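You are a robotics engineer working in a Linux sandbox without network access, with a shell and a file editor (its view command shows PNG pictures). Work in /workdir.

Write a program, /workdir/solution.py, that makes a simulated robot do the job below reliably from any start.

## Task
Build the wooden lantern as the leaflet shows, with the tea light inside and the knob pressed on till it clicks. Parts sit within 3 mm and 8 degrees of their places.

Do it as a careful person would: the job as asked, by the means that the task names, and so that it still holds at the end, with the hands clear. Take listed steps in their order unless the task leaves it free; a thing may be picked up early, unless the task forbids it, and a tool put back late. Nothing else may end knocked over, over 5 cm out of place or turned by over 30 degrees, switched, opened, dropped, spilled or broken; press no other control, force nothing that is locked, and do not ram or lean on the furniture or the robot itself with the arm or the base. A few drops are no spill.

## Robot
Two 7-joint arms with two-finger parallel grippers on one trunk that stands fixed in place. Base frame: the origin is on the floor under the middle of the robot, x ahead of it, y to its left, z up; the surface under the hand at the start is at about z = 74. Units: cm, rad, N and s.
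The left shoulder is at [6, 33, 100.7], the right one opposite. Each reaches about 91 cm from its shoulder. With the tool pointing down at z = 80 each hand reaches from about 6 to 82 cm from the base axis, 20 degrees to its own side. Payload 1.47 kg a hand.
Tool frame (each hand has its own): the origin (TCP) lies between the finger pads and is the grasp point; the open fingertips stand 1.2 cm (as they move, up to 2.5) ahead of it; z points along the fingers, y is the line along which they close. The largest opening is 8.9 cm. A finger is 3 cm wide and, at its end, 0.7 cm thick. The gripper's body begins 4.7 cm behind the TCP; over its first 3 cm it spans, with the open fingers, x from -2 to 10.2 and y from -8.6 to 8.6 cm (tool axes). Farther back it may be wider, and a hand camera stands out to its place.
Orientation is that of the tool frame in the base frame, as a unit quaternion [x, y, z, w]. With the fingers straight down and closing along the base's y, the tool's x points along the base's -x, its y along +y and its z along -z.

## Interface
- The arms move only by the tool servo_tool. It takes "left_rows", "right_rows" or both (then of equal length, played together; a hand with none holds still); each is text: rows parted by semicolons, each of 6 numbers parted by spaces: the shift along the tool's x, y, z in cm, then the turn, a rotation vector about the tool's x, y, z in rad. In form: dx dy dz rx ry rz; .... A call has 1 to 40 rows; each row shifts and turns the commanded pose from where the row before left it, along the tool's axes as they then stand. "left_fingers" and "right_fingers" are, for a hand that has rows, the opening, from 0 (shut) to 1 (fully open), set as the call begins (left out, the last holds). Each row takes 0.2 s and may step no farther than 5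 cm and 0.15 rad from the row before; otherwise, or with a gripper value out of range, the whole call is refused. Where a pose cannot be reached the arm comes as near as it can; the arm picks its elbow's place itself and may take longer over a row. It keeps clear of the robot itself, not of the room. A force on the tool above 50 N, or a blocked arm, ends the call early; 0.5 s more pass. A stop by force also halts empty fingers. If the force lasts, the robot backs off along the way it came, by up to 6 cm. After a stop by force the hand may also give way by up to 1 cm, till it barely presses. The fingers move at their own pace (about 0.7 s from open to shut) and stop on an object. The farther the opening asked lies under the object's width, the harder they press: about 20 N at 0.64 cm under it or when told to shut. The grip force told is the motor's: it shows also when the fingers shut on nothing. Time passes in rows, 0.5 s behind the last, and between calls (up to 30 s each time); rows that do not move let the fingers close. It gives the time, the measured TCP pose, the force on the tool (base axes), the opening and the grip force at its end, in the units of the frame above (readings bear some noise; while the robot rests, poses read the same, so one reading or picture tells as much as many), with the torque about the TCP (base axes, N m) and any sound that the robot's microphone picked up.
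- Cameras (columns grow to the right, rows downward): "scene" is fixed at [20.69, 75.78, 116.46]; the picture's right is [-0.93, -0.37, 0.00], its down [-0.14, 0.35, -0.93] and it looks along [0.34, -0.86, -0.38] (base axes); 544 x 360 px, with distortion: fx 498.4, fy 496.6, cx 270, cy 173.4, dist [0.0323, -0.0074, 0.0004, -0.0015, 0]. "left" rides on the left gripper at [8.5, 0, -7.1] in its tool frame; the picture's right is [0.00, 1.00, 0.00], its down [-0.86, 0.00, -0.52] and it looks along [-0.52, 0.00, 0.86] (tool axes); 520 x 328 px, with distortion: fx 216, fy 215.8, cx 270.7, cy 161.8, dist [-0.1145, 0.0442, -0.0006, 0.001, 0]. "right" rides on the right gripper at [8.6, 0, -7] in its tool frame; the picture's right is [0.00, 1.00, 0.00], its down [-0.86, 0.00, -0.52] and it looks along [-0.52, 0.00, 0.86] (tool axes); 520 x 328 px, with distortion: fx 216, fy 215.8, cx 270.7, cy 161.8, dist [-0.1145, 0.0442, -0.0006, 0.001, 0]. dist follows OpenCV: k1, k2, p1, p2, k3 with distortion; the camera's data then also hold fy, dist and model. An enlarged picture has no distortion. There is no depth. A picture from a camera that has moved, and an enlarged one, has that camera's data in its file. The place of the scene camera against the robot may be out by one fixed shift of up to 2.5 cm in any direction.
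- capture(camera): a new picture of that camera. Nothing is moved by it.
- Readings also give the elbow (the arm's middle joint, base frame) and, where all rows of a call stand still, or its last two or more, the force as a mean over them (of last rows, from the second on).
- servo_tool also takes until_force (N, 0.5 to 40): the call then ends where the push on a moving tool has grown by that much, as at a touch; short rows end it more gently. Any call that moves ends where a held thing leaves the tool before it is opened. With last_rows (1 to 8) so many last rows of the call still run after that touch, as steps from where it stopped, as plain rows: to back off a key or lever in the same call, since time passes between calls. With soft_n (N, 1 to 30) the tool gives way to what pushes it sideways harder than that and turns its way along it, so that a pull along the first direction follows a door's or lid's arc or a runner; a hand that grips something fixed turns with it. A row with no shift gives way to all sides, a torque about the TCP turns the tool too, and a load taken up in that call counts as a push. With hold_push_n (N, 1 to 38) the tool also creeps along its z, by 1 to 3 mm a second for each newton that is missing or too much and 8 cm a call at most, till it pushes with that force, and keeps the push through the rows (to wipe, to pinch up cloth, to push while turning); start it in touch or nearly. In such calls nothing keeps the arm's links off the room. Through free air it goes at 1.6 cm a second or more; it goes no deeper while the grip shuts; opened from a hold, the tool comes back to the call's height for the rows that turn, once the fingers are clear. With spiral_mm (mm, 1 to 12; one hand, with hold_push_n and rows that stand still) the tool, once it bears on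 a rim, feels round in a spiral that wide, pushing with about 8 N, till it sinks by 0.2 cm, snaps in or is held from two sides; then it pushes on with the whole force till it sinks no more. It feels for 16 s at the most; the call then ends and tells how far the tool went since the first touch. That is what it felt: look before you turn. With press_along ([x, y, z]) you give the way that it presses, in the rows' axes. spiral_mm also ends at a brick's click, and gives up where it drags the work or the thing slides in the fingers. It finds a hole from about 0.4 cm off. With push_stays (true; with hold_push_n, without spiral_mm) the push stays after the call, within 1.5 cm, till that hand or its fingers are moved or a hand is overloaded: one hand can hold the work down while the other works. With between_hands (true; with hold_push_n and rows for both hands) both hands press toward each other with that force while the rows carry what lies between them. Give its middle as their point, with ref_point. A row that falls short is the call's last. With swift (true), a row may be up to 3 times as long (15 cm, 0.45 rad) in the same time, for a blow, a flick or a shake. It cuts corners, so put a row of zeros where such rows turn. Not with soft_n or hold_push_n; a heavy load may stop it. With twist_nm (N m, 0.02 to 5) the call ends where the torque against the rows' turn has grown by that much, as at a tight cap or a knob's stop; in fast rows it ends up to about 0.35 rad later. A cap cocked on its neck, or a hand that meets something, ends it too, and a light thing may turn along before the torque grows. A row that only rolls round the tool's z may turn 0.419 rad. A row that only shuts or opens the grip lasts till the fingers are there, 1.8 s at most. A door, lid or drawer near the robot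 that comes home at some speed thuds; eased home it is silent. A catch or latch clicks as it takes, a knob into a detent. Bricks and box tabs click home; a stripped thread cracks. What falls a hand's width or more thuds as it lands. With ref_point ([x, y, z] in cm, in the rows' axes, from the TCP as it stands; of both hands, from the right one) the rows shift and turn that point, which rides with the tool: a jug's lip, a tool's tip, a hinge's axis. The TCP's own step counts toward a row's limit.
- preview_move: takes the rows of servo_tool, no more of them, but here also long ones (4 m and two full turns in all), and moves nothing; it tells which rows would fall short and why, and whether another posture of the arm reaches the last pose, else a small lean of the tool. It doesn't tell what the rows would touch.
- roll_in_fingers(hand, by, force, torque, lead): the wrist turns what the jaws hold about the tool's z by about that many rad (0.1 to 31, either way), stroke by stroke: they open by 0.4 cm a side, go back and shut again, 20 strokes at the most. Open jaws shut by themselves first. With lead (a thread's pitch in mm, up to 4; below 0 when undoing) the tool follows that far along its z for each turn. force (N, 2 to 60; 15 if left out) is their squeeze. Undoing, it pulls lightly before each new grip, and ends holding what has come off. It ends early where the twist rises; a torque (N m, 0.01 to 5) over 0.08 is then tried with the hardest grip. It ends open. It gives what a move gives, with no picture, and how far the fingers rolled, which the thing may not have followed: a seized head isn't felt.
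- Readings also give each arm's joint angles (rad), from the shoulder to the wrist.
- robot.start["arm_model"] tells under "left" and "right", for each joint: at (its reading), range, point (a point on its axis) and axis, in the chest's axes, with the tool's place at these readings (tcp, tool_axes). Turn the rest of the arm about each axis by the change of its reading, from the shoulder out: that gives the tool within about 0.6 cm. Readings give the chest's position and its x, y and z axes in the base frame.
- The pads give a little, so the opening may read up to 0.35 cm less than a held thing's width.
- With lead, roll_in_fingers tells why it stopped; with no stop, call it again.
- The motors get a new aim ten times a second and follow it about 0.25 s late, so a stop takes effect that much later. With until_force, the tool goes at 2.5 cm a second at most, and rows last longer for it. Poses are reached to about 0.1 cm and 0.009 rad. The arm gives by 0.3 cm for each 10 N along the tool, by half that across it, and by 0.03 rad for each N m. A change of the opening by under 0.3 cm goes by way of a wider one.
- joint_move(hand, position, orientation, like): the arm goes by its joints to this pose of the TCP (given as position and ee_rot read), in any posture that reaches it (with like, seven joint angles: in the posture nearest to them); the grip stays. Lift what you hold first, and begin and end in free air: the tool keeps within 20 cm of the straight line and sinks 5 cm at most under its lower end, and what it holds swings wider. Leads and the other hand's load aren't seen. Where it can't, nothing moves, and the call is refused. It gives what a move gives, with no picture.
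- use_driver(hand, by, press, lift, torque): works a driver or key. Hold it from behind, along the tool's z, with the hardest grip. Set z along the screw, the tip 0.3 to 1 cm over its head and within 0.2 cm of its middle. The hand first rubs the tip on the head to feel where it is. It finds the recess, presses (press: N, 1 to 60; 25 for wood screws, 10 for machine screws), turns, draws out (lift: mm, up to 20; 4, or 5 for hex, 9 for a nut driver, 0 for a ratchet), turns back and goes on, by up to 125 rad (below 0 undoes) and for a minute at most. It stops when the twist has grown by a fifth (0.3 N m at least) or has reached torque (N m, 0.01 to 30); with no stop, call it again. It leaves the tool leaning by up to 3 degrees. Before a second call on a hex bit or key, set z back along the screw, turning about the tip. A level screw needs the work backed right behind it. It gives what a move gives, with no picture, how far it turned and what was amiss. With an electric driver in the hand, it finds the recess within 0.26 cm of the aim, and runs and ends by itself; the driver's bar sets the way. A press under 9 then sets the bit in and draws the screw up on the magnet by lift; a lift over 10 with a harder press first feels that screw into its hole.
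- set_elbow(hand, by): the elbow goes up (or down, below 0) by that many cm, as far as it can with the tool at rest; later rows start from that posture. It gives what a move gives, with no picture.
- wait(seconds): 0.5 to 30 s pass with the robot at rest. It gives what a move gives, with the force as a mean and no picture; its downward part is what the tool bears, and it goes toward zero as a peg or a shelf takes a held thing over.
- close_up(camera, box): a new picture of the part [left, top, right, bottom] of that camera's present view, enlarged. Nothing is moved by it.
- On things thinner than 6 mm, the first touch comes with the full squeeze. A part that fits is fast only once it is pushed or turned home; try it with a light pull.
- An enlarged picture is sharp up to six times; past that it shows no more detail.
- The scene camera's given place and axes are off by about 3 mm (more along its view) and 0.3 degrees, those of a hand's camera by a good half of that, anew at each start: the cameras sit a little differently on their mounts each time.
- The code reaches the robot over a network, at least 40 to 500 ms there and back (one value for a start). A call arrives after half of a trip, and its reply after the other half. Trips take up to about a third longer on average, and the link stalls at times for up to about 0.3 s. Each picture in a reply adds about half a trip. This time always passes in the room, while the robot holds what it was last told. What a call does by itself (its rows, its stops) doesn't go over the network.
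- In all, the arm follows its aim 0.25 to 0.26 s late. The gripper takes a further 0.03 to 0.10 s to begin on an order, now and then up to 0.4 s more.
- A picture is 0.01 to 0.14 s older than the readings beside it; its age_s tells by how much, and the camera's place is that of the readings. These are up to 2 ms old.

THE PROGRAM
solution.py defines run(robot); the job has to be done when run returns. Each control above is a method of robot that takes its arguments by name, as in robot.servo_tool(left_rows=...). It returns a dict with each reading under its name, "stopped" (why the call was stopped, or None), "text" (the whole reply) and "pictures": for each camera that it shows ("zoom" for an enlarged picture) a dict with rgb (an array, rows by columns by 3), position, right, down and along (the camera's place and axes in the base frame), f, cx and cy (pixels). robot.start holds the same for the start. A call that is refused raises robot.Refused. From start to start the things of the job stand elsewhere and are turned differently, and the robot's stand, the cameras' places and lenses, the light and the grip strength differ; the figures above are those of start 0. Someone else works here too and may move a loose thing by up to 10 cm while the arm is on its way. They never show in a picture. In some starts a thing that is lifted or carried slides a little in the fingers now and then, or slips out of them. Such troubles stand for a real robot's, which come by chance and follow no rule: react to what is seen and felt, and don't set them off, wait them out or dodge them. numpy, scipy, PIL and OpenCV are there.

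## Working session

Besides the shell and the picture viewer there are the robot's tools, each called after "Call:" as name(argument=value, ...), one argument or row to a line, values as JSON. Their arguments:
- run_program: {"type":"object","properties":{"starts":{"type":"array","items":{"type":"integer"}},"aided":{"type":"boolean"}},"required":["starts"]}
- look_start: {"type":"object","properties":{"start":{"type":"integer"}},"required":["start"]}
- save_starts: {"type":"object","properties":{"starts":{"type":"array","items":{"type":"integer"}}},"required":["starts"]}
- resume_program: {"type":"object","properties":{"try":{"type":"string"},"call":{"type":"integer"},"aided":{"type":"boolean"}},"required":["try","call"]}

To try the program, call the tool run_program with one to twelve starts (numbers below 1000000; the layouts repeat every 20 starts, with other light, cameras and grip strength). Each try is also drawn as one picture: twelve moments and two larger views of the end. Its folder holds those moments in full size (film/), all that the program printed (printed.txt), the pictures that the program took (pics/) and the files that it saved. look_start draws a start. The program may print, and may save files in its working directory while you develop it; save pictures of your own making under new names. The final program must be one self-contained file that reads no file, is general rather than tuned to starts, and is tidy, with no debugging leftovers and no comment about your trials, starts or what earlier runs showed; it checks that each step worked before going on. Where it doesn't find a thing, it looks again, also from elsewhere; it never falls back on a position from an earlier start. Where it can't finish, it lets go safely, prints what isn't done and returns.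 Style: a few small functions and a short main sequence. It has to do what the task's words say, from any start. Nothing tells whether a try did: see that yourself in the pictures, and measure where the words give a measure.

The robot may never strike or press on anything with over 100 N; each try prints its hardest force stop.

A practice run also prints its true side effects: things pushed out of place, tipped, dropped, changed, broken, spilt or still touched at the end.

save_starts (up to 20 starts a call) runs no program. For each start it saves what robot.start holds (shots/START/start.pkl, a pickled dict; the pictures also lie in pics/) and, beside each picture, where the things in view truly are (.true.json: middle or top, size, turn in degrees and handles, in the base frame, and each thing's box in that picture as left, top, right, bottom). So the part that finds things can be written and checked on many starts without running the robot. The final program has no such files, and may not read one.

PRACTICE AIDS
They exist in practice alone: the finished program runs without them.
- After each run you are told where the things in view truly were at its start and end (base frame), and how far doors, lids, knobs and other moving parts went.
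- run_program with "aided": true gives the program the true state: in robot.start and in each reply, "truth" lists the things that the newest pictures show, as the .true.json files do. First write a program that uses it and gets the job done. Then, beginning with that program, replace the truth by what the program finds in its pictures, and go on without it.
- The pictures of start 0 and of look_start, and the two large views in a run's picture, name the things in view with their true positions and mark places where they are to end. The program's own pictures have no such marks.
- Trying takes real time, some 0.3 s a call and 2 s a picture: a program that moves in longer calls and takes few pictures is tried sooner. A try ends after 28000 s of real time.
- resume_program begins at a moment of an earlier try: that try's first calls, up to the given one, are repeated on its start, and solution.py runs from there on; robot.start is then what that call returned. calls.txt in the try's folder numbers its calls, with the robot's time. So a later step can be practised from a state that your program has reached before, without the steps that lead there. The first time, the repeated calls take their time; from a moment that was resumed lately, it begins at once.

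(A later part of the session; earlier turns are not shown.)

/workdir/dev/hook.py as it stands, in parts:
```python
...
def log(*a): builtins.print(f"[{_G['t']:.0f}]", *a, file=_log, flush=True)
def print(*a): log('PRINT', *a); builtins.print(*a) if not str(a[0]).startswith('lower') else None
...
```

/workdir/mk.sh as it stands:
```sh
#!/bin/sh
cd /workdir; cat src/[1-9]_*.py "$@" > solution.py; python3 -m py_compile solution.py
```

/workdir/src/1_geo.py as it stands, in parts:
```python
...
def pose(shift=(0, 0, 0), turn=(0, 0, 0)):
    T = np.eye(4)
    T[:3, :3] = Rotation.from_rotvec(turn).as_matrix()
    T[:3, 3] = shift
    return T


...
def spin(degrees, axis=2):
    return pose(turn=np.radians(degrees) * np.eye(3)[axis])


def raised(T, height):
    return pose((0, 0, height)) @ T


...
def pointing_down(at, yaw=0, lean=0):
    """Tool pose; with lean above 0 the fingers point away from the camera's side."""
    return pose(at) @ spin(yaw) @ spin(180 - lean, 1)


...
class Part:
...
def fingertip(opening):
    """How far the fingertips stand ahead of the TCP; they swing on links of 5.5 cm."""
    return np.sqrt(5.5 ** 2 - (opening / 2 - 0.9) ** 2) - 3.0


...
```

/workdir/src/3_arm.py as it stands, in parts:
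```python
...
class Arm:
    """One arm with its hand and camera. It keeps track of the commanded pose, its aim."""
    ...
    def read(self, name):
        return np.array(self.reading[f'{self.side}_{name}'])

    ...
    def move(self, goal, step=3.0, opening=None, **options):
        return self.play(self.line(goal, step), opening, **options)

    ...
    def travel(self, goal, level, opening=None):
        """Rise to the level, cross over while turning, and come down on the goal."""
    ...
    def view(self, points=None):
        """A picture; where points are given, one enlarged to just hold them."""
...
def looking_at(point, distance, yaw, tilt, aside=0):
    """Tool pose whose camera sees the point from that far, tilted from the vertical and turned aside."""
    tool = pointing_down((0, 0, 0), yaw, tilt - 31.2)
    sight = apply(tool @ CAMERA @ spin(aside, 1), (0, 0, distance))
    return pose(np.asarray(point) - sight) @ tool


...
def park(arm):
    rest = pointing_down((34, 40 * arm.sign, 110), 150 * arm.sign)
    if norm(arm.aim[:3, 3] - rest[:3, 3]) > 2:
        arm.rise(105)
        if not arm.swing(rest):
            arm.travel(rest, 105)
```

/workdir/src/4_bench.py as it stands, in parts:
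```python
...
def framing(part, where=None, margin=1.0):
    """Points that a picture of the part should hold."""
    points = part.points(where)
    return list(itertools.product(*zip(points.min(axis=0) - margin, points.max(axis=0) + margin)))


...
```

```bash
cd /workdir; for s in 0 8; do echo == $s; grep -v '^  File\|^    \|Traceback' runs/011_start$s/log.txt | cut -c1-200 | tail -14; tail -9 runs/011_start$s/trace.txt | cut -c1-220; done; echo; grep -v '^  File\|^    \|Traceback' runs/011_start2/log.txt | cut -c1-200 | tail -14; tail -12 runs/011_start2/trace.txt | cut -c1-220
```

```text
== 0
[161]  fit#10 call 94 take_aim base l s=0.90 d=[-0.06  0.1  -0.02] [-0.1  0.  -0.1] at [50.13  3.67 75.74] err [ 0.13  0.07 -0.06] tyaw -90.0 ttilt 0
[170] PRINT lower post enter [0.04 0.05 0.33] [ 0.6  0.  -0.8] 
[172] PRINT lower post 0.4 [ 0.15 -0.04 -0.01] [-1.5  1.1  6.8] 
[173] PRINT lower post 0.7 [ 0.19 -0.04 -0.02] [-2.5  2.   8.3] 
[177]  fit#11 call 108 is_seated post l s=0.95 d=[ 0.08 -0.07  0.01] [-0.2 -0.1  0.2] at [54.24 -0.46 81.89] err [ 0.14  0.04 -0.01] tyaw -90.0 ttilt 0
[177] plan post left cost 0.3 pick yaw 180 lean 0 [ 36. 180.] put yaw 180 [ 48. 153.] q [ 0.59  0.42  0.02  1.6  -0.02  1.11  0.62] cpu 0.1
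[185]  fit#12 call 112 examine post l s=0.83 d=[-0.08 -0.06 -0.14] [ 0.1 -0.1 -0.1] at [47.64 33.07 81.19] err [ 0.14  0.07 -0.11] tyaw -90.0 ttilt 0
[185] plan post left cost 0.3 pick yaw 180 lean -0 [ 35. 180.] put yaw 180 [ 48. 153.] q [-0.01 -0.38  0.    2.52  0.01  0.72 -0.01] cpu 0.1
[188]  fit#13 call 115 take post l s=0.85 d=[ 0.04 -0.02  0.02] [ 0.   0.  -0.1] at [47.6  33.09 81.21] err [ 0.1   0.09 -0.09] tyaw -90.0 ttilt 0
[198]   stop 120 servo_tool stopped in row 10 (left hand): the held thing left the tool; the commanded pose is now the measured one
[198]   SOUND ['heard: thud'] ['heard']
<run_path>.Trouble: the left arm was stopped on its way: stopped in row 10 (left hand): the held thing left the tool; the commanded pose is now the measured one

[198] end real 158 cpu 11
109 181.2 servo l glide travel [47.67, 29.46, 96.4] F [-0.2, -0.8, 0.6] w 8.89 0.0 q [ 0.24 -0.16 -0.12  2.22 -0.09  1.09 -1.41] e [  6.  33. 130.]
111 184.8 servo l glide travel [47.27, 33.25, 96.55] F [-0.3, -0.7, -0.3] w 8.89 0.0 q [-0.01 -0.38  0.    2.52  0.01  0.72 -0.01] e [ -0.  33. 130.]
113 186.7 servo l glide travel [47.62, 33.01, 100.93] F [0.8, -0.1, 0.3] w 3.76 0.1 q [-0.01 -0.2   0.01  2.14  0.    1.21  0.  ] e [  5.  33. 130.]
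114 188.1 servo l glide travel [47.64, 32.94, 91.62] F [0.7, 0.2, 0.9] w 3.76 0.0 q [-0.01 -0.11  0.01  2.32 -0.    0.94  0.  ] e [  8.  33. 131.]
116 191.3 servo l move take [47.63, 33.1, 85.98] F [0.3, 0.2, 0.9] w 3.76 0.0 q [-0.01 -0.02  0.01  2.4  -0.    0.76  0.  ] e [ 11.  33. 130.]
117 192.1 servo l move settle [47.62, 33.11, 85.96] F [0.2, 0.1, -0.1] w 3.76 0.0 q [-0.01 -0.02  0.01  2.4  -0.    0.76  0.  ] e [ 10.  33. 130.]
118 193.1 servo l grip take [47.62, 33.1, 85.97] F [-0.1, 0.5, 0.8] w 1.79 19.9 q [-0.01 -0.02  0.01  2.4  -0.    0.76  0.  ] e [ 10.  33. 130.]
119 195.1 servo l glide take [47.62, 33.05, 87.93] F [-0.1, -0.3, 0.0] w 1.79 20.1 q [-0.01 -0.06  0.01  2.37 -0.    0.82  0.  ] e [ 10.  33. 130.]
120 197.8 servo l glide travel [53.07, 10.74, 100.67] F [-0.1, -1.9, -1.1] w 0.0 16.0 q [ 0.21  0.15  0.26  1.74 -0.04  1.25  0.46] e [ 15.  30. 129.]
== 8
[436]  fit#38 call 276 take_aim panel r s=0.96 d=[-0.07 -0.09 -0.05] [-0.1 -0.1 -0. ] at [ 54.55 -20.45  93.59] err [-0.05  0.05 -0.11] tyaw -179.0 ttilt 0
[436]  fit#39 call 276 take_aim base r s=0.85 d=[0.16 0.08 0.02] [-0.1  0.1  0.3] at [ 54.88 -16.25  75.79] err [-0.02  0.15 -0.01] tyaw -89.0 ttilt 0
[443] PRINT lower panel enter [0.09 0.03 9.44] [ 0.1  0.6 -0.8] 
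[451] PRINT lower panel 0.4 [ 0.25 -0.09 -0.14] [-3.3  0.1  7.8] 
[455]  fit#40 call 286 is_seated panel r s=0.97 d=[-0.    0.08 -0.01] [-0.1  0.   0.2] at [ 54.96 -20.54  81.84] err [-0.34  0.06 -0.06] tyaw -179.0 ttilt 0
[455] plan panel right cost 7.3 pick yaw -88 lean 0 [ 55. 122.] put yaw 181 [ 47. 158.] q [ 0.18  0.16  0.07  1.97 -0.01  1.01  0.23] cpu 0.3
[465]  fit#41 call 292 examine panel r s=0.99 d=[-0.1   0.08  0.02] [ 0.  -0.1 -1.5] at [56.89  1.08 80.06] err [-0.11  0.08 -0.04] tyaw -90.0 ttilt 0
[465] plan panel right cost 7.1 pick yaw -90 lean -0 [ 54. 124.] put yaw 181 [ 47. 158.] q [ 0.58  0.34  0.08  1.76 -0.27  0.83  0.81] cpu 0.3
[471]  fit#42 call 295 take panel r s=1.00 d=[ 0.02 -0.01 -0.01] [0. 0. 0.] at [56.88  1.06 80.05] err [-0.12  0.06 -0.05] tyaw -90.0 ttilt 0
[483]   stop 301 servo_tool stopped in row 16 (right hand): the held thing left the tool; the commanded pose is now the measured one
[483]   SOUND ['heard: thud'] ['heard']
<run_path>.Trouble: the right arm was stopped on its way: stopped in row 16 (right hand): the held thing left the tool; the commanded pose is now the measured one

[483] end real 463 cpu 18
291 465.2 servo r glide travel [56.51, 1.2, 93.77] F [-0.4, 0.0, 0.0] w 8.88 0.4 q [ 0.58  0.34  0.08  1.76 -0.27  0.83  0.81] e [ 18. -24. 127.]
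293 469.6 servo r glide travel [57.03, 0.95, 99.88] F [0.1, 0.3, 0.2] w 2.37 0.1 q [ 0.36  0.52  0.33  1.28 -0.16  1.38 -0.9 ] e [ 23. -25. 124.]
294 471.1 servo r glide travel [56.94, 0.89, 89.32] F [-0.2, 0.4, 0.7] w 2.37 0.1 q [ 0.35  0.56  0.31  1.51 -0.18  1.1  -0.87] e [ 24. -25. 123.]
296 474.0 servo r move take [56.96, 0.9, 84.93] F [-1.5, -1.0, -0.3] w 2.37 0.0 q [ 0.35  0.62  0.3   1.55 -0.2   1.   -0.86] e [ 25. -24. 122.]
297 475.0 servo r move settle [56.96, 0.92, 84.97] F [-0.5, 0.4, 0.2] w 2.37 0.0 q [ 0.35  0.62  0.3   1.55 -0.2   1.   -0.86] e [ 25. -24. 122.]
298 476.0 servo r move settle [56.94, 1.04, 85.09] F [0.9, 0.7, -0.3] w 2.37 0.0 q [ 0.35  0.62  0.3   1.55 -0.2   1.   -0.87] e [ 25. -24. 122.]
299 477.3 servo r grip take [56.96, 1.11, 85.07] F [-0.1, 0.5, 0.1] w 0.39 25.4 q [ 0.35  0.62  0.3   1.55 -0.21  1.   -0.86] e [ 25. -24. 122.]
300 479.4 servo r glide take [56.96, 1.14, 87.15] F [0.3, -0.5, -0.2] w 0.39 25.5 q [ 0.35  0.59  0.31  1.52 -0.2   1.05 -0.87] e [ 25. -24. 122.]
301 483.3 servo r glide travel [55.08, -10.91, 99.92] F [0.2, -0.8, -0.3] w 0.0 23.0 q [ 0.32  0.21  0.12  1.68 -0.03  1.24  0.27] e [ 16. -29. 128.]

[28]  fit#1 call 13 find_rack post l s=0.05 d=[-0.03 -0.12 -0.01] [-0.   0.   0.3] at [45.17 18.08 81.27] err [-2.33  0.08 -0.03] tyaw -90.0 ttilt 0
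[71] calibrate left [ 44.99 -11.31  74.85] 0.89 [-0.07 -0.06 -0.21 -0.05 -0.09  0.17]
[117] calibrate right [ 45.07 -11.54  74.89] 0.79 [-0.25  0.07 -0.34 -0.2  -0.01  0.01]
[117] plan tea light left cost 0.2 pick yaw 120 lean 0 [ 56. 171.] put yaw 140 [ 52. 171.] q [-0.23 -0.63 -0.01  2.22 -0.01  1.55 -0.76] cpu 0.2
[135] PRINT Trying again: the left arm does not get to where it should
[138] plan tea light left cost 0.2 pick yaw 120 lean 0 [ 56. 171.] put yaw 140 [ 52. 171.] q [ 1.27  0.98 -0.04  0.37 -0.01  1.84 -0.68] cpu 0.2
[145] PRINT Trying again: the left arm does not get to where it should
[148] plan tea light left cost 0.2 pick yaw 120 lean 0 [ 56. 171.] put yaw 140 [ 52. 171.] q [ 1.27  0.98 -0.03  0.36 -0.01  1.85 -0.68] cpu 0.2
[155] PRINT Trying again: the left arm does not get to where it should
[158] plan tea light left cost 0.2 pick yaw 120 lean 0 [ 56. 171.] put yaw 140 [ 52. 171.] q [ 1.26  0.95 -0.01  0.41 -0.04  1.82 -0.67] cpu 0.2
[164] PRINT Trying again: the left arm does not get to where it should
<run_path>.Trouble: the tea light could not be put in

[168] end real 105 cpu 10
73 152.8 joint l travel look [26.84, -28.42, 100.69] F [0.0, 0.2, -0.1] w 8.87 0.1 q [ 1.26  0.78  0.    0.79 -0.04  1.62 -0.66] e [ 13.  10. 118.]
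74 153.9 servo l glide travel [27.0, -28.75, 99.49] F [-0.2, 0.1, 0.4] w 8.87 0.1 q [ 1.26  0.78  0.    0.82 -0.04  1.59 -0.66] e [ 13.  10. 118.]
75 155.0 servo l glide travel [26.99, -28.74, 99.39] F [0.5, 1.0, 0.9] w 8.87 0.1 q [ 1.26  0.78  0.    0.82 -0.04  1.59 -0.66] e [ 13.  10. 118.]
76 156.1 servo l grip let_go [26.99, -28.74, 99.38] F [-0.3, 0.6, -0.2] w 8.87 0.0 q [ 1.26  0.78  0.    0.82 -0.04  1.59 -0.66] e [ 13.  10. 118.]
77 157.9 servo l glide let_go [26.93, -28.88, 103.15] F [-1.8, 4.4, -6.7] w 8.87 0.1 q [ 1.26  0.95 -0.01  0.41 -0.04  1.82 -0.67] e [ 14.   7. 114.]
78 159.7 servo l glide travel [26.97, -28.62, 96.95] F [0.2, 0.4, -0.1] w 8.87 0.1 q [ 1.28  0.75 -0.05  0.94 -0.01  1.5  -0.67] e [ 13.  10. 118.]
79 161.1 servo l glide rise [26.46, -27.19, 102.8] F [-0.4, 0.7, 0.1] w 8.87 0.0 q [ 1.28  0.71 -0.04  0.84 -0.01  1.64 -0.68] e [ 13.  11. 119.]
80 162.2 joint l travel look [26.87, -28.44, 100.63] F [0.2, 0.1, 0.0] w 8.87 0.0 q [ 1.28  0.78 -0.04  0.79 -0.01  1.62 -0.67] e [ 13.  10. 118.]
81 163.3 servo l glide travel [26.94, -28.69, 99.37] F [-0.4, -0.8, -0.1] w 8.87 0.1 q [ 1.28  0.78 -0.04  0.82 -0.01  1.59 -0.67] e [ 13.  10. 118.]
82 164.4 servo l glide travel [26.94, -28.69, 99.36] F [0.0, 0.0, 0.0] w 8.87 0.0 q [ 1.28  0.78 -0.04  0.83 -0.01  1.59 -0.67] e [ 13.  10. 118.]
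83 165.4 servo l grip let_go [26.94, -28.69, 99.35] F [0.3, 0.7, -0.8] w 8.87 0.1 q [ 1.28  0.78 -0.04  0.83 -0.01  1.59 -0.67] e [ 13.  10. 118.]
84 167.5 servo l glide let_go [26.95, -28.8, 103.42] F [-3.9, 5.4, -5.7] w 8.87 0.0 q [ 1.27  0.96 -0.04  0.38 -0.01  1.84 -0.68] e [ 14.   7. 113.]
```

View /workdir/runs/011_start8/film.png

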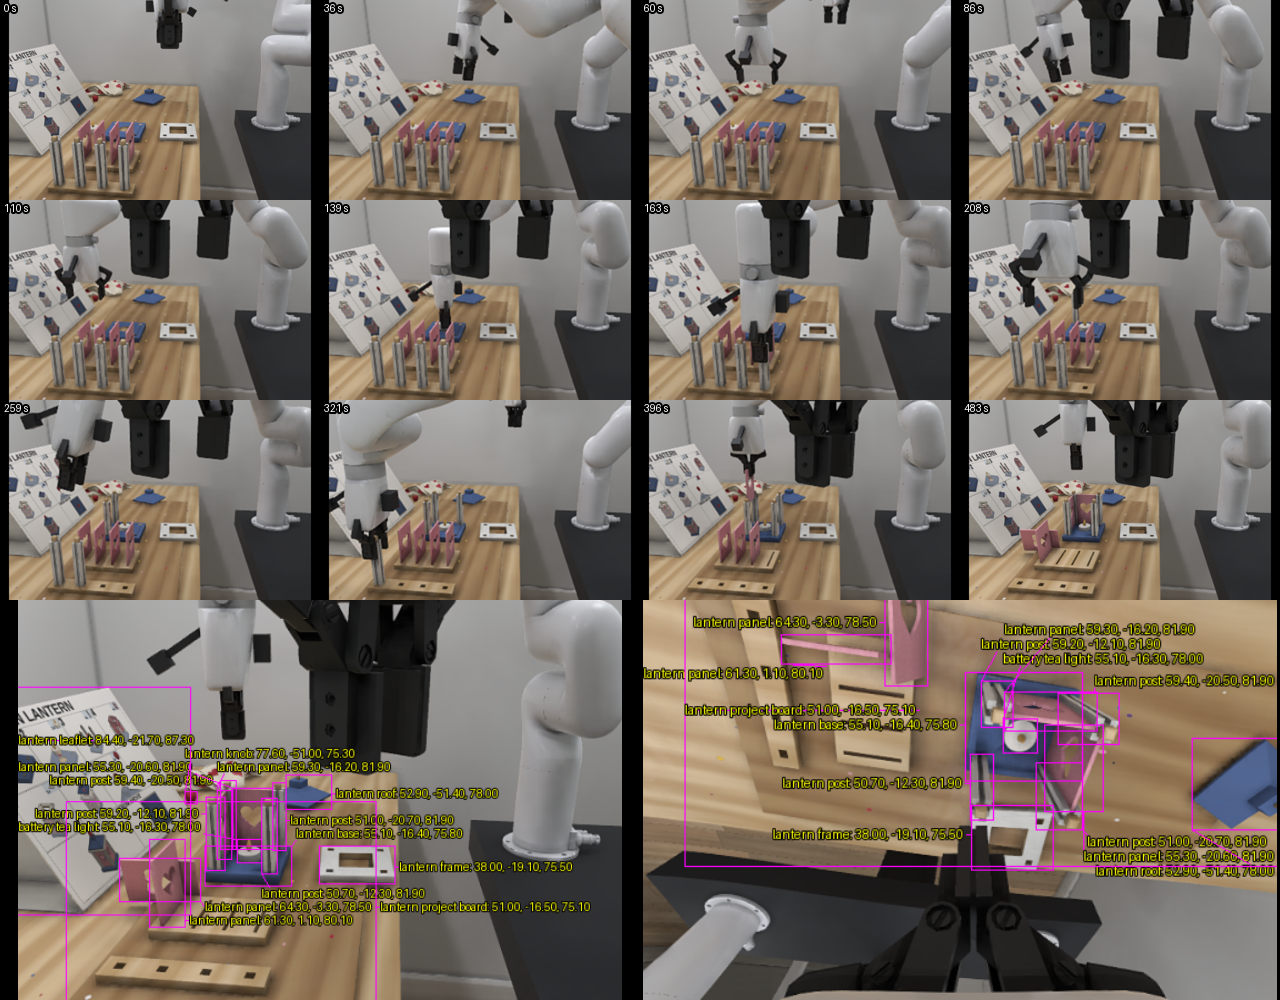

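View /workdir/runs/011_start0/film.png

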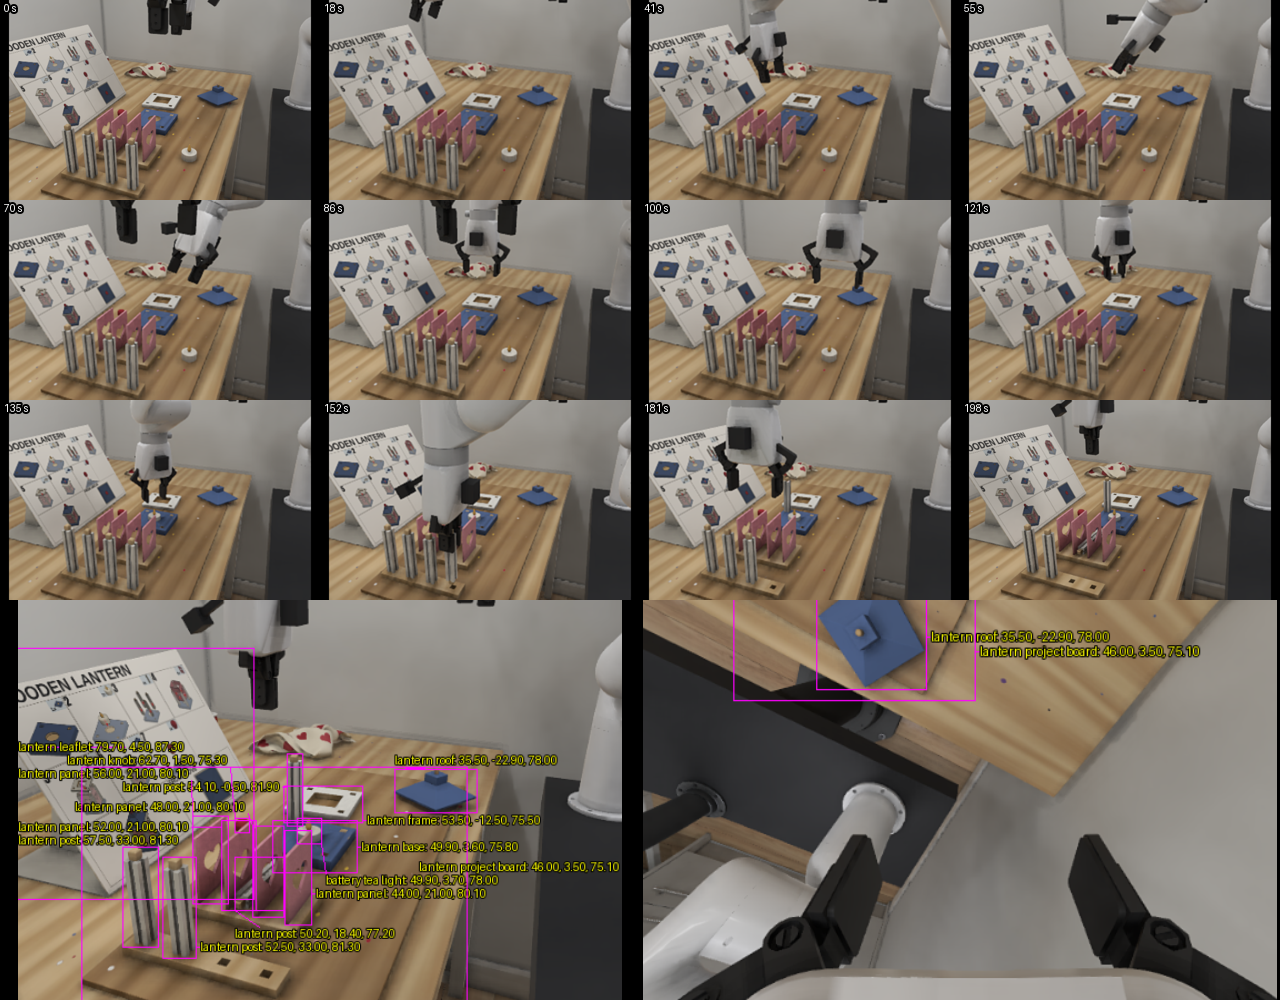

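```bash
cd /workdir && cat > dev/sum.py <<'E'
import sys,re,glob,numpy as np
for d in sys.argv[1:]:
    print('==',d)
    for l in open(d+'/log.txt'):
        l=l.rstrip(); show=False
        m=re.search(r'call \d+ (\w+) (\w+) . s=([\d.]+) d=\[(.*?)\] \[(.*?)\]',l)
        if m:
            sc=float(m[3]); dd=np.array(m[4].split(),float); rr=np.array(m[5].split(),float)
            if m[1]=='find_rack': continue
            show=sc<0.65 or (m[1] in('take_aim','take','is_seated') and (abs(dd).max()>(0.45 if m[2]=='base' else 0.22) or abs(rr).max()>1.5)) or (m[1]=='examine' and abs(dd).max()>1.2)
        elif 'plan ' in l: show=float(re.search(r'cost ([\d.]+)',l)[1])>40
        elif 'lower' in l: show=False
        elif 'calibrate' in l: show=float(re.search(r'\] ([\d.]+) \[',l)[1])<0.7
        elif l.startswith('['): show=not re.search('snap',l)
        if show: print(re.sub(r' +',' ',l).replace('; the commanded pose',' |').split(' |')[0].replace('the force on the tool changed by as much as was asked','FORCE')[:175])
E
python3 dev/sum.py runs/011_start{1,3,5,6,8,11}; grep -h 'lower knob\|lower panel' runs/011_start11/log.txt | cut -c1-150;  grep -c joint runs/011_start*/trace.txt
```

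```text
== runs/011_start1
[159] fit#9 call 93 take_aim post l s=0.64 d=[ 0.01 -0.02 0.09] [-0. -0.1 -0. ] at [59.02 -5.56 84.31] err [0.22 0.04 0.01] tyaw -90.0 ttilt 0
[240] fit#19 call 153 take_aim post l s=0.62 d=[-0.01 0. 0.02] [-0. 0.1 0. ] at [51.05 -5.9 84.19] err [ 0.15 -0. 0.09] tyaw -90.0 ttilt 0
[488] fit#48 call 315 take frame r s=0.08 d=[-0. -0.05 0.02] [-0. -0. 0.1] at [ 58.46 -17.41 75.52] err [7.06 0.59 0.02] tyaw -86.0 ttilt 0
[488] PRINT Trying again: the frame has been moved
[501] fit#49 call 323 examine frame r s=0.21 d=[-0.7 -0.22 -0.39] [-0.1 -4.4 2.7] at [ 59.19 -17.19 75.1 ] err [ 8.39 0.81 -0.4 ] tyaw -86.0 ttilt 0
[646] end real 706 cpu 24
== runs/011_start3
[243] stop 134 servo_tool stopped in row 8 (left hand): FORCE
[294] stop 170 servo_tool stopped in row 11 (left hand): FORCE
[337] stop 196 servo_tool stopped in row 11 (left hand): FORCE
[672] end real 727 cpu 23
== runs/011_start5
[161] stop 83 servo_tool stopped in row 7 (left hand): FORCE
[258] stop 141 servo_tool stopped in row 11 (left hand): FORCE
[264] stop 145 servo_tool stopped in row 9 (left hand): FORCE
[312] stop 172 servo_tool stopped in row 8 (left hand): FORCE
[367] stop 210 servo_tool stopped in row 9 (left hand): FORCE
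[373] stop 214 servo_tool stopped in row 9 (left hand): FORCE
[381] stop 220 servo_tool stopped in row 11 (left hand): FORCE
[382] stop 221 servo_tool stopped in row 1 (left hand): FORCE
[384] stop 222 servo_tool stopped in row 1 (left hand): FORCE
[757] end real 891 cpu 25
== runs/011_start6
[189] stop 107 servo_tool stopped in row 11 (left hand): FORCE
[276] stop 161 servo_tool stopped in row 11 (left hand): FORCE
[313] fit#24 call 183 take_aim post l s=0.60 d=[ 0.05 -0.09 0.01] [-0. 0.5 -0. ] at [60.83 -2.22 83.91] err [ 0.13 0.08 -0.09] tyaw -90.0 ttilt 0
[558] fit#48 call 324 take frame r s=0.11 d=[-0.78 0.29 -0.03] [-0. 0. -0.8] at [ 67.48 -20.92 75.48] err [-1.42 4.98 -0.02] tyaw -76.0 ttilt 0
[558] PRINT Trying again: the frame has been moved
[572] fit#49 call 332 examine frame r s=0.12 d=[-0.89 0.37 0.04] [ 0.1 0.2 -1.5] at [ 67.61 -20.97 75.55] err [-1.29 4.93 0.05] tyaw -76.0 ttilt 0
[725] end real 818 cpu 24
== runs/011_start8
[182] stop 105 servo_tool stopped in row 6 (right hand): FORCE
[257] fit#19 call 157 examine post r s=0.60 d=[-0.02 -0.18 -0. ] [-0.1 -0.1 -0.4] at [57.36 13.08 81.31] err [-0.14 0.08 0.01] tyaw -90.0 ttilt 0
[287] stop 180 servo_tool stopped in row 8 (right hand): FORCE
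[344] stop 218 servo_tool stopped in row 12 (left hand): FORCE
[483] stop 301 servo_tool stopped in row 16 (right hand): the held thing left the tool
[483] SOUND ['heard: thud'] ['heard']
[483] Traceback (most recent call last):
[483] end real 463 cpu 18
== runs/011_start11
[194] fit#9 call 91 take_aim post r s=0.62 d=[-0.02 0.06 0.03] [ 0.1 -0.2 0. ] at [ 64.19 -20.95 84.29] err [ 0.09 -0.05 0.09] tyaw -90.0 ttilt 0
[243] stop 119 servo_tool stopped in row 9 (right hand): FORCE
[285] fit#21 call 143 take_aim post r s=0.63 d=[-0.05 0.1 -0.07] [0.1 0.3 0. ] at [ 55.82 -20.81 84.04] err [ 0.12 -0.11 -0.06] tyaw -90.0 ttilt 0
[339] fit#26 call 175 take_aim post l s=0.63 d=[ 0.07 -0.1 0.12] [0. 0.1 0. ] at [ 56.11 -12.3 84.12] err [0.01 0.1 0.12] tyaw -90.0 ttilt 0
[416] PRINT NOT SEATED panel False
[536] fit#44 call 281 examine panel l s=0.60 d=[-0.24 0.02 -0.01] [ 0.4 0. -0.7] at [65.97 1.13 80.05] err [-0.03 0.13 -0.05] tyaw -90.0 ttilt 0
[612] fit#51 call 321 take_aim frame r s=0.90 d=[0.01 0.08 0.26] [0.2 0.2 0.1] at [ 60.21 -16.55 89.9 ] err [ 0.11 -0.05 0. ] tyaw 90.0 ttilt 1
[736] end real 798 cpu 22
[403] PRINT lower panel enter [-0.03 -0.07  9.54] [-0.3  0.1 -0.6] 
[411] PRINT lower panel 0.4 [0.2  0.11 0.41] [-2.6 -1.  14.5] 
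[456] PRINT lower panel enter [ 0.   -0.05  9.53] [-0.5 -0.4  1. ] 
[464] PRINT lower panel 0.4 [ 0.05 -0.15 -0.13] [-0.1  0.2  5.4] 
[507] PRINT lower panel enter [0.03 0.11 9.49] [-0.4  1.1  0.2] 
[515] PRINT lower panel 0.4 [-0.03  0.06 -0.15] [-1.6 -0.8  4.8] 
[564] PRINT lower panel enter [ 0.01 -0.12  9.54] [ 0.1 -0.3 -0.1] 
[572] PRINT lower panel 0.4 [ 0.04 -0.   -0.1 ] [-0.7  2.5  5. ] 
[725] PRINT lower knob enter [-0.02  0.01  0.08] [-1.2  0.4  0.3] 
[727] PRINT lower knob 0.4 [-0.01  0.   -0.1 ] [0. 0. 4.] snap
runs/011_start0/trace.txt:5
runs/011_start1/trace.txt:12
runs/011_start11/trace.txt:9
runs/011_start2/trace.txt:10
runs/011_start3/trace.txt:9
runs/011_start5/trace.txt:12
runs/011_start6/trace.txt:12
runs/011_start8/trace.txt:6
```

```bash
cd /workdir
cat > dev/x2.py <<'E'

def run(robot):
    np.set_printoptions(precision=2,suppress=True,linewidth=200)
    f=open('log.txt','w')
    def p(*a): print(*a,file=f,flush=True)
    a=Arm(robot,'right')
    for w in (2.5,7.6):
      for lean in (0,8,15,30,-15,-30,-45,-60,-70):
        if w>3 and lean not in(0,-30,-55,-60): continue
        s,c=abs(np.sin(np.radians(lean))),np.cos(np.radians(lean))
        h=fingertip(w)*c+1.55*s
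        T=pointing_down((54,-29,74.9+h),180,lean)
        a.travel(raised(T,1.0),82,w)
        a.move(raised(T,-1),0.06,until_force=3)
        a.reading=robot.wait(seconds=0.5)
        p(w,lean,'model corner above board',round(a.pose[2,3]-T[2,3],2),a.read('wrist_force'),a.opening,a.read('joint angles'),a.read('elbow'))
        a.move(raised(a.aim,3))
    a.travel(pointing_down((54,-29,100),90,0),100,2.5)
    robot.close_up(camera='right',box=[180,170,340,270])
    L=Arm(robot,'left')
    L.travel(looking_at((54,-29,98),30,90,70),105); L.view(np.array([(50,-33,96),(58,-25,106)]))
    a.travel(pointing_down((54,-29,100),180,0),100,2.5); L.view(np.array([(50,-33,96),(58,-25,104)]))
E
./mk.sh dev/x2.py
```

```text
(no output)
```

Call:
run_program(
  starts=[12],
  aided=true,
)

```text
start 12: the program crashed; ended at 143 s after 67 calls; force stops 0; side effects: none; picture: runs/012_start12/film.png
truly, at the start (base frame, cm): battery tea light middle [51.2, -10.9, 76.8], turned 100.0 degrees; lantern post middle [52.5, 28.0, 81.3], turned -90.0 degrees; lantern post middle [57.5, 28.0, 81.3], turned -90.0 degrees; lantern post middle [62.5, 28.0, 81.3], turned -90.0 degrees; lantern post middle [67.5, 28.0, 81.3], turned -90.0 degrees; lantern panel middle [54.0, 16.0, 80.1], turned -90.0 degrees; lantern panel middle [58.0, 16.0, 80.1], turned -90.0 degrees; lantern panel middle [62.0, 16.0, 80.1], turned -90.0 degrees; lantern panel middle [66.0, 16.0, 80.1], turned -90.0 degrees; lantern frame middle [66.8, -15.8, 75.5], turned -91.0 degrees; lantern roof middle [63.0, -44.7, 77.1], turned 112.0 degrees; lantern knob middle [58.1, -13.2, 76.2], turned 163.0 degrees; lantern project board middle [56.0, -1.5, 75.1], turned -90.0 degrees; lantern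 base middle [60.0, -1.5, 75.8], turned -90.0 degrees
truly, at the end (base frame, cm): battery tea light middle [51.2, -10.9, 76.8], turned 100.0 degrees; lantern post middle [52.5, 28.0, 81.3], turned -90.0 degrees; lantern post middle [57.5, 28.0, 81.3], turned -90.0 degrees; lantern post middle [62.5, 28.0, 81.3], turned -90.0 degrees; lantern post middle [67.5, 28.0, 81.3], turned -90.0 degrees; lantern panel middle [54.0, 16.0, 80.1], turned -90.0 degrees; lantern panel middle [58.0, 16.0, 80.1], turned -90.0 degrees; lantern panel middle [62.0, 16.0, 80.1], turned -90.0 degrees; lantern panel middle [66.0, 16.0, 80.1], turned -90.0 degrees; lantern frame middle [66.8, -15.8, 75.5], turned -91.0 degrees; lantern roof middle [63.0, -44.7, 77.1], turned 112.0 degrees; lantern knob middle [58.1, -13.2, 76.2], turned 163.0 degrees; lantern base middle [60.0, -1.5, 75.8], turned -90.0 degrees; lantern project board middle [56.0, -1.5, 75.1], turned -90.0 degrees; tea towel middle [80.7, -50.0, 76.1], its own corners [[92.0, -41.1, 75.4], [91.7, -49.7, 75.0], [71.1, -59.3, 74.1], [83.8, -45.9, 78.6]], 21% lying open
Traceback (most recent call last):
  File "solution.py", line 915, in run
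    L.travel(looking_at((54,-29,98),30,90,70),105); L.view(np.array([(50,-33,96),(58,-25,106)]))
    ~~~~~~~~^^^^^^^^^^^^^^^^^^^^^^^^^^^^^^^^^^^^^^
  File "solution.py", line 505, in travel
    raise Trouble(f'the {self.side} arm does not get to where it should')
<run_path>.Trouble: the left arm does not get to where it should
```

```bash
cd /workdir && cat runs/012_start12/log.txt; ls runs/012_start12/pics; python3 - <<'E'
import json
print([ (t['name'],t.get('size'),t.get('centre')) for t in json.load(open('/workdir/shots/12/pics/000_right.true.json'))['things']][-4:])
E
```

```text
2.5 0 model corner above board 0.03 [ 0.6 -0.5 -0.2] 2.44 [ 0.42  0.38 -0.33  2.19  0.21  0.6  -0.07] [ 20.92 -27.92 125.98]
2.5 8 model corner above board 0.01 [ 0.2 -0.1  0. ] 2.44 [ 0.39  0.45 -0.33  2.05  0.21  0.82 -0.07] [ 22.62 -28.24 124.88]
2.5 15 model corner above board 0.02 [0.2 0.1 0.6] 2.44 [ 0.36  0.52 -0.31  1.91  0.2   1.   -0.06] [ 24.34 -27.89 123.57]
2.5 30 model corner above board 0.01 [-0.4 -0.1  0.5] 2.44 [ 0.29  0.73 -0.28  1.58  0.2   1.4  -0.06] [ 28.82 -27.49 119.42]
2.5 -15 model corner above board 0.01 [-0.3 -1.   0.5] 2.44 [ 0.37  0.29 -0.25  2.43  0.2   0.18 -0.05] [ 18.79 -29.43 127.3 ]
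2.5 -30 model corner above board -0.0 [ 0.  -0.5  0.5] 2.44 [ 0.3   0.31 -0.19  2.61  0.02 -0.3   0.12] [ 19.51 -29.64 126.93]
2.5 -45 model corner above board -0.01 [-0.7 -0.4  1.2] 2.44 [ 0.37  0.49 -0.24  2.68  0.04 -0.8   0.17] [ 23.69 -27.55 124.15]
2.5 -60 model corner above board -0.03 [ 0.  -0.6 -0.3] 2.44 [ 0.37  0.77 -0.21  2.64  0.11 -1.27  0.2 ] [ 29.01 -25.2  118.34]
2.5 -70 model corner above board 0.03 [-0.1 -0.3  0.5] 2.44 [ 0.36  0.96 -0.18  2.55  0.19 -1.54  0.23] [ 31.7  -24.19 113.34]
7.6 0 model corner above board 0.03 [-0.2  1.   1.6] 7.57 [ 0.45  0.4  -0.36  2.2   0.25  0.58 -0.1 ] [ 21.09 -27.9  125.95]
7.6 -30 model corner above board 0.01 [0.8 0.1 0.3] 7.57 [ 0.26  0.34 -0.13  2.6   0.09 -0.31  0.05] [ 20.54 -29.97 126.62]
7.6 -60 model corner above board -0.03 [-0.4  0.3  1.5] 7.57 [ 0.31  0.78 -0.15  2.63  0.13 -1.28  0.16] [ 29.33 -26.   117.85]
000_left.json
000_left.png
000_right.json
000_right.png
000_scene.json
000_scene.png
078_zoom.json
078_zoom.png
[('lantern roof', [10.6, 10.6, 6.2], [63.0, -44.7, 77.1]), ('lantern knob', [2.5, 2.5, 2.6], [58.1, -13.2, 76.2]), ('lantern project board', [72.0, 30.0, 2.3], [56.0, -1.5, 75.1]), ('lantern base', [11.6, 11.6, 1.8], [60.0, -1.5, 75.8])]
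```

```bash
cd /workdir
cat > dev/x3.py <<'E'
import pickle
def run(robot):
    def dump(v): return dict(side=v.arm.side,picture=v.picture,tool=v.tool,opening=v.opening)
    L,R=Arm(robot,'left'),Arm(robot,'right'); D=[]
    park(R)
    P=Part('panel',pose((56,6,74.9))@spin(90))
    for yaw,tilt in((180,60),(150,55),(180,45)):
        L.travel(looking_at((56,6,81),20,yaw,tilt),100); D.append(dump(L.view(np.array(framing(P)))))
    park(L)
    K=Part('knob',pose((66.1,-37.7,74)))
    for yaw,tilt in((270,60),(180,15),(270,35),(90,45),(150,50)):
        R.travel(looking_at((66.1,-37.7,75.3),20,yaw,tilt),95); D.append(dump(R.view(np.array(framing(K)))))
    pickle.dump(D,open('data.pkl','wb'))
    r=robot.preview_move(right_rows='0 0 -10 0 0 0;0 0 -60 0 0 0'); print({k:v for k,v in r.items()})
E
./mk.sh dev/x3.py
```

```text
(no output)
```

Call:
run_program(
  starts=[14],
  aided=true,
)

```text
start 14: the program crashed; ended at 12 s after 4 calls; force stops 0; side effects: none; picture: runs/013_start14/film.png
truly, at the start (base frame, cm): battery tea light middle [32.0, -4.1, 76.8], turned -140.0 degrees; lantern post middle [42.5, 18.0, 81.3], turned -90.0 degrees; lantern post middle [47.5, 18.0, 81.3], turned -90.0 degrees; lantern post middle [52.5, 18.0, 81.3], turned -90.0 degrees; lantern post middle [57.5, 18.0, 81.3], turned -90.0 degrees; lantern panel middle [44.0, 6.0, 80.1], turned -90.0 degrees; lantern panel middle [48.0, 6.0, 80.1], turned -90.0 degrees; lantern panel middle [52.0, 6.0, 80.1], turned -90.0 degrees; lantern panel middle [56.0, 6.0, 80.1], turned -90.0 degrees; lantern frame middle [53.5, -27.5, 75.5], turned -86.0 degrees; lantern roof middle [37.0, -25.3, 78.0], turned 18.0 degrees; lantern knob middle [66.1, -37.7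, 75.3], turned 13.0 degrees; lantern base middle [50.0, -11.5, 75.8], turned -90.0 degrees; lantern project board middle [46.0, -11.5, 75.1], turned -90.0 degrees; lantern leaflet middle [77.2, -21.6, 87.3], turned -88.0 degrees; blue sock middle [69.9, 34.5, 74.4], its own corners (two of the hem, then the upper outer ends) [[55.8, 38.2, 74.5], [69.1, 27.9, 74.5], [85.1, 35.2, 74.6], [82.4, 40.2, 74.7]], the middle of its top edge [67.1, 35.0, 74.1], 100% lying open
truly, at the end (base frame, cm): battery tea light middle [32.0, -4.1, 76.8], turned -140.0 degrees; lantern post middle [42.5, 18.0, 81.3], turned -90.0 degrees; lantern post middle [47.5, 18.0, 81.3], turned -90.0 degrees; lantern post middle [52.5, 18.0, 81.3], turned -90.0 degrees; lantern post middle [57.5, 18.0, 81.3], turned -90.0 degrees; lantern panel middle [44.0, 6.0, 80.1], turned -90.0 degrees; lantern panel middle [48.0, 6.0, 80.1], turned -90.0 degrees; lantern panel middle [52.0, 6.0, 80.1], turned -90.0 degrees; lantern panel middle [56.0, 6.0, 80.1], turned -90.0 degrees; lantern frame middle [53.5, -27.5, 75.5], turned -86.0 degrees; lantern roof middle [37.0, -25.3, 78.0], turned 18.0 degrees; lantern knob middle [66.1, -37.7, 75.3], turned 13.0 degrees; lantern base middle [50.0, -11.5, 75.8], turned -90.0 degrees; lantern project board middle [46.0, -11.5, 75.1], turned -90.0 degrees; blue sock middle [69.9, 34.5, 74.4], its own corners (two of the hem, then the upper outer ends) [[55.8, 38.2, 74.5], [69.1, 27.9, 74.5], [85.1, 35.2, 74.6], [82.4, 40.2, 74.7]], the middle of its top edge [67.1, 35.0, 74.1], 100% lying open; lantern leaflet middle [77.2, -21.6, 87.3], turned -88.0 degrees
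Traceback (most recent call last):
  File "solution.py", line 902, in run
    L.travel(looking_at((56,6,81),20,yaw,tilt),100); D.append(dump(L.view(np.array(framing(P)))))
    ~~~~~~~~^^^^^^^^^^^^^^^^^^^^^^^^^^^^^^^^^^^^^^^
  File "solution.py", line 505, in travel
    raise Trouble(f'the {self.side} arm does not get to where it should')
<run_path>.Trouble: the left arm does not get to where it should
```

```bash
cd /workdir; ls; ls src dev runs; cat mk.sh; wc -l src/*
```

```text
__pycache__
dev
mk.sh
pics
runs
shots
solution.py
src
start0
v
dev:
cal1.py
collect.py
e1.py
e2.py
e3.py
e4.py
hook.py
lib0.py
mont.py
off.py
ortho.py
sum.py
t1.py
t2.py
t3.py
t4.py
t5.py
t6.py
x1.py
x2.py
x3.py

runs:
002_start0
003_start0
004_start0
005_start0
007_start14
008_start1
008_start10
008_start16
008_start8
009_start0
009_start11
009_start12
009_start8
010_start8
011_start0
011_start1
011_start11
011_start2
011_start3
011_start5
011_start6
011_start8
012_start12
013_start14

src:
1_geo.py
2_vision.py
3_arm.py
4_bench.py
5_build.py
#!/bin/sh
cd /workdir; cat src/[1-9]_*.py "$@" > solution.py; python3 -m py_compile solution.py
  159 src/1_geo.py
  206 src/2_vision.py
  212 src/3_arm.py
  126 src/4_bench.py
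  191 src/5_build.py
  894 total
```

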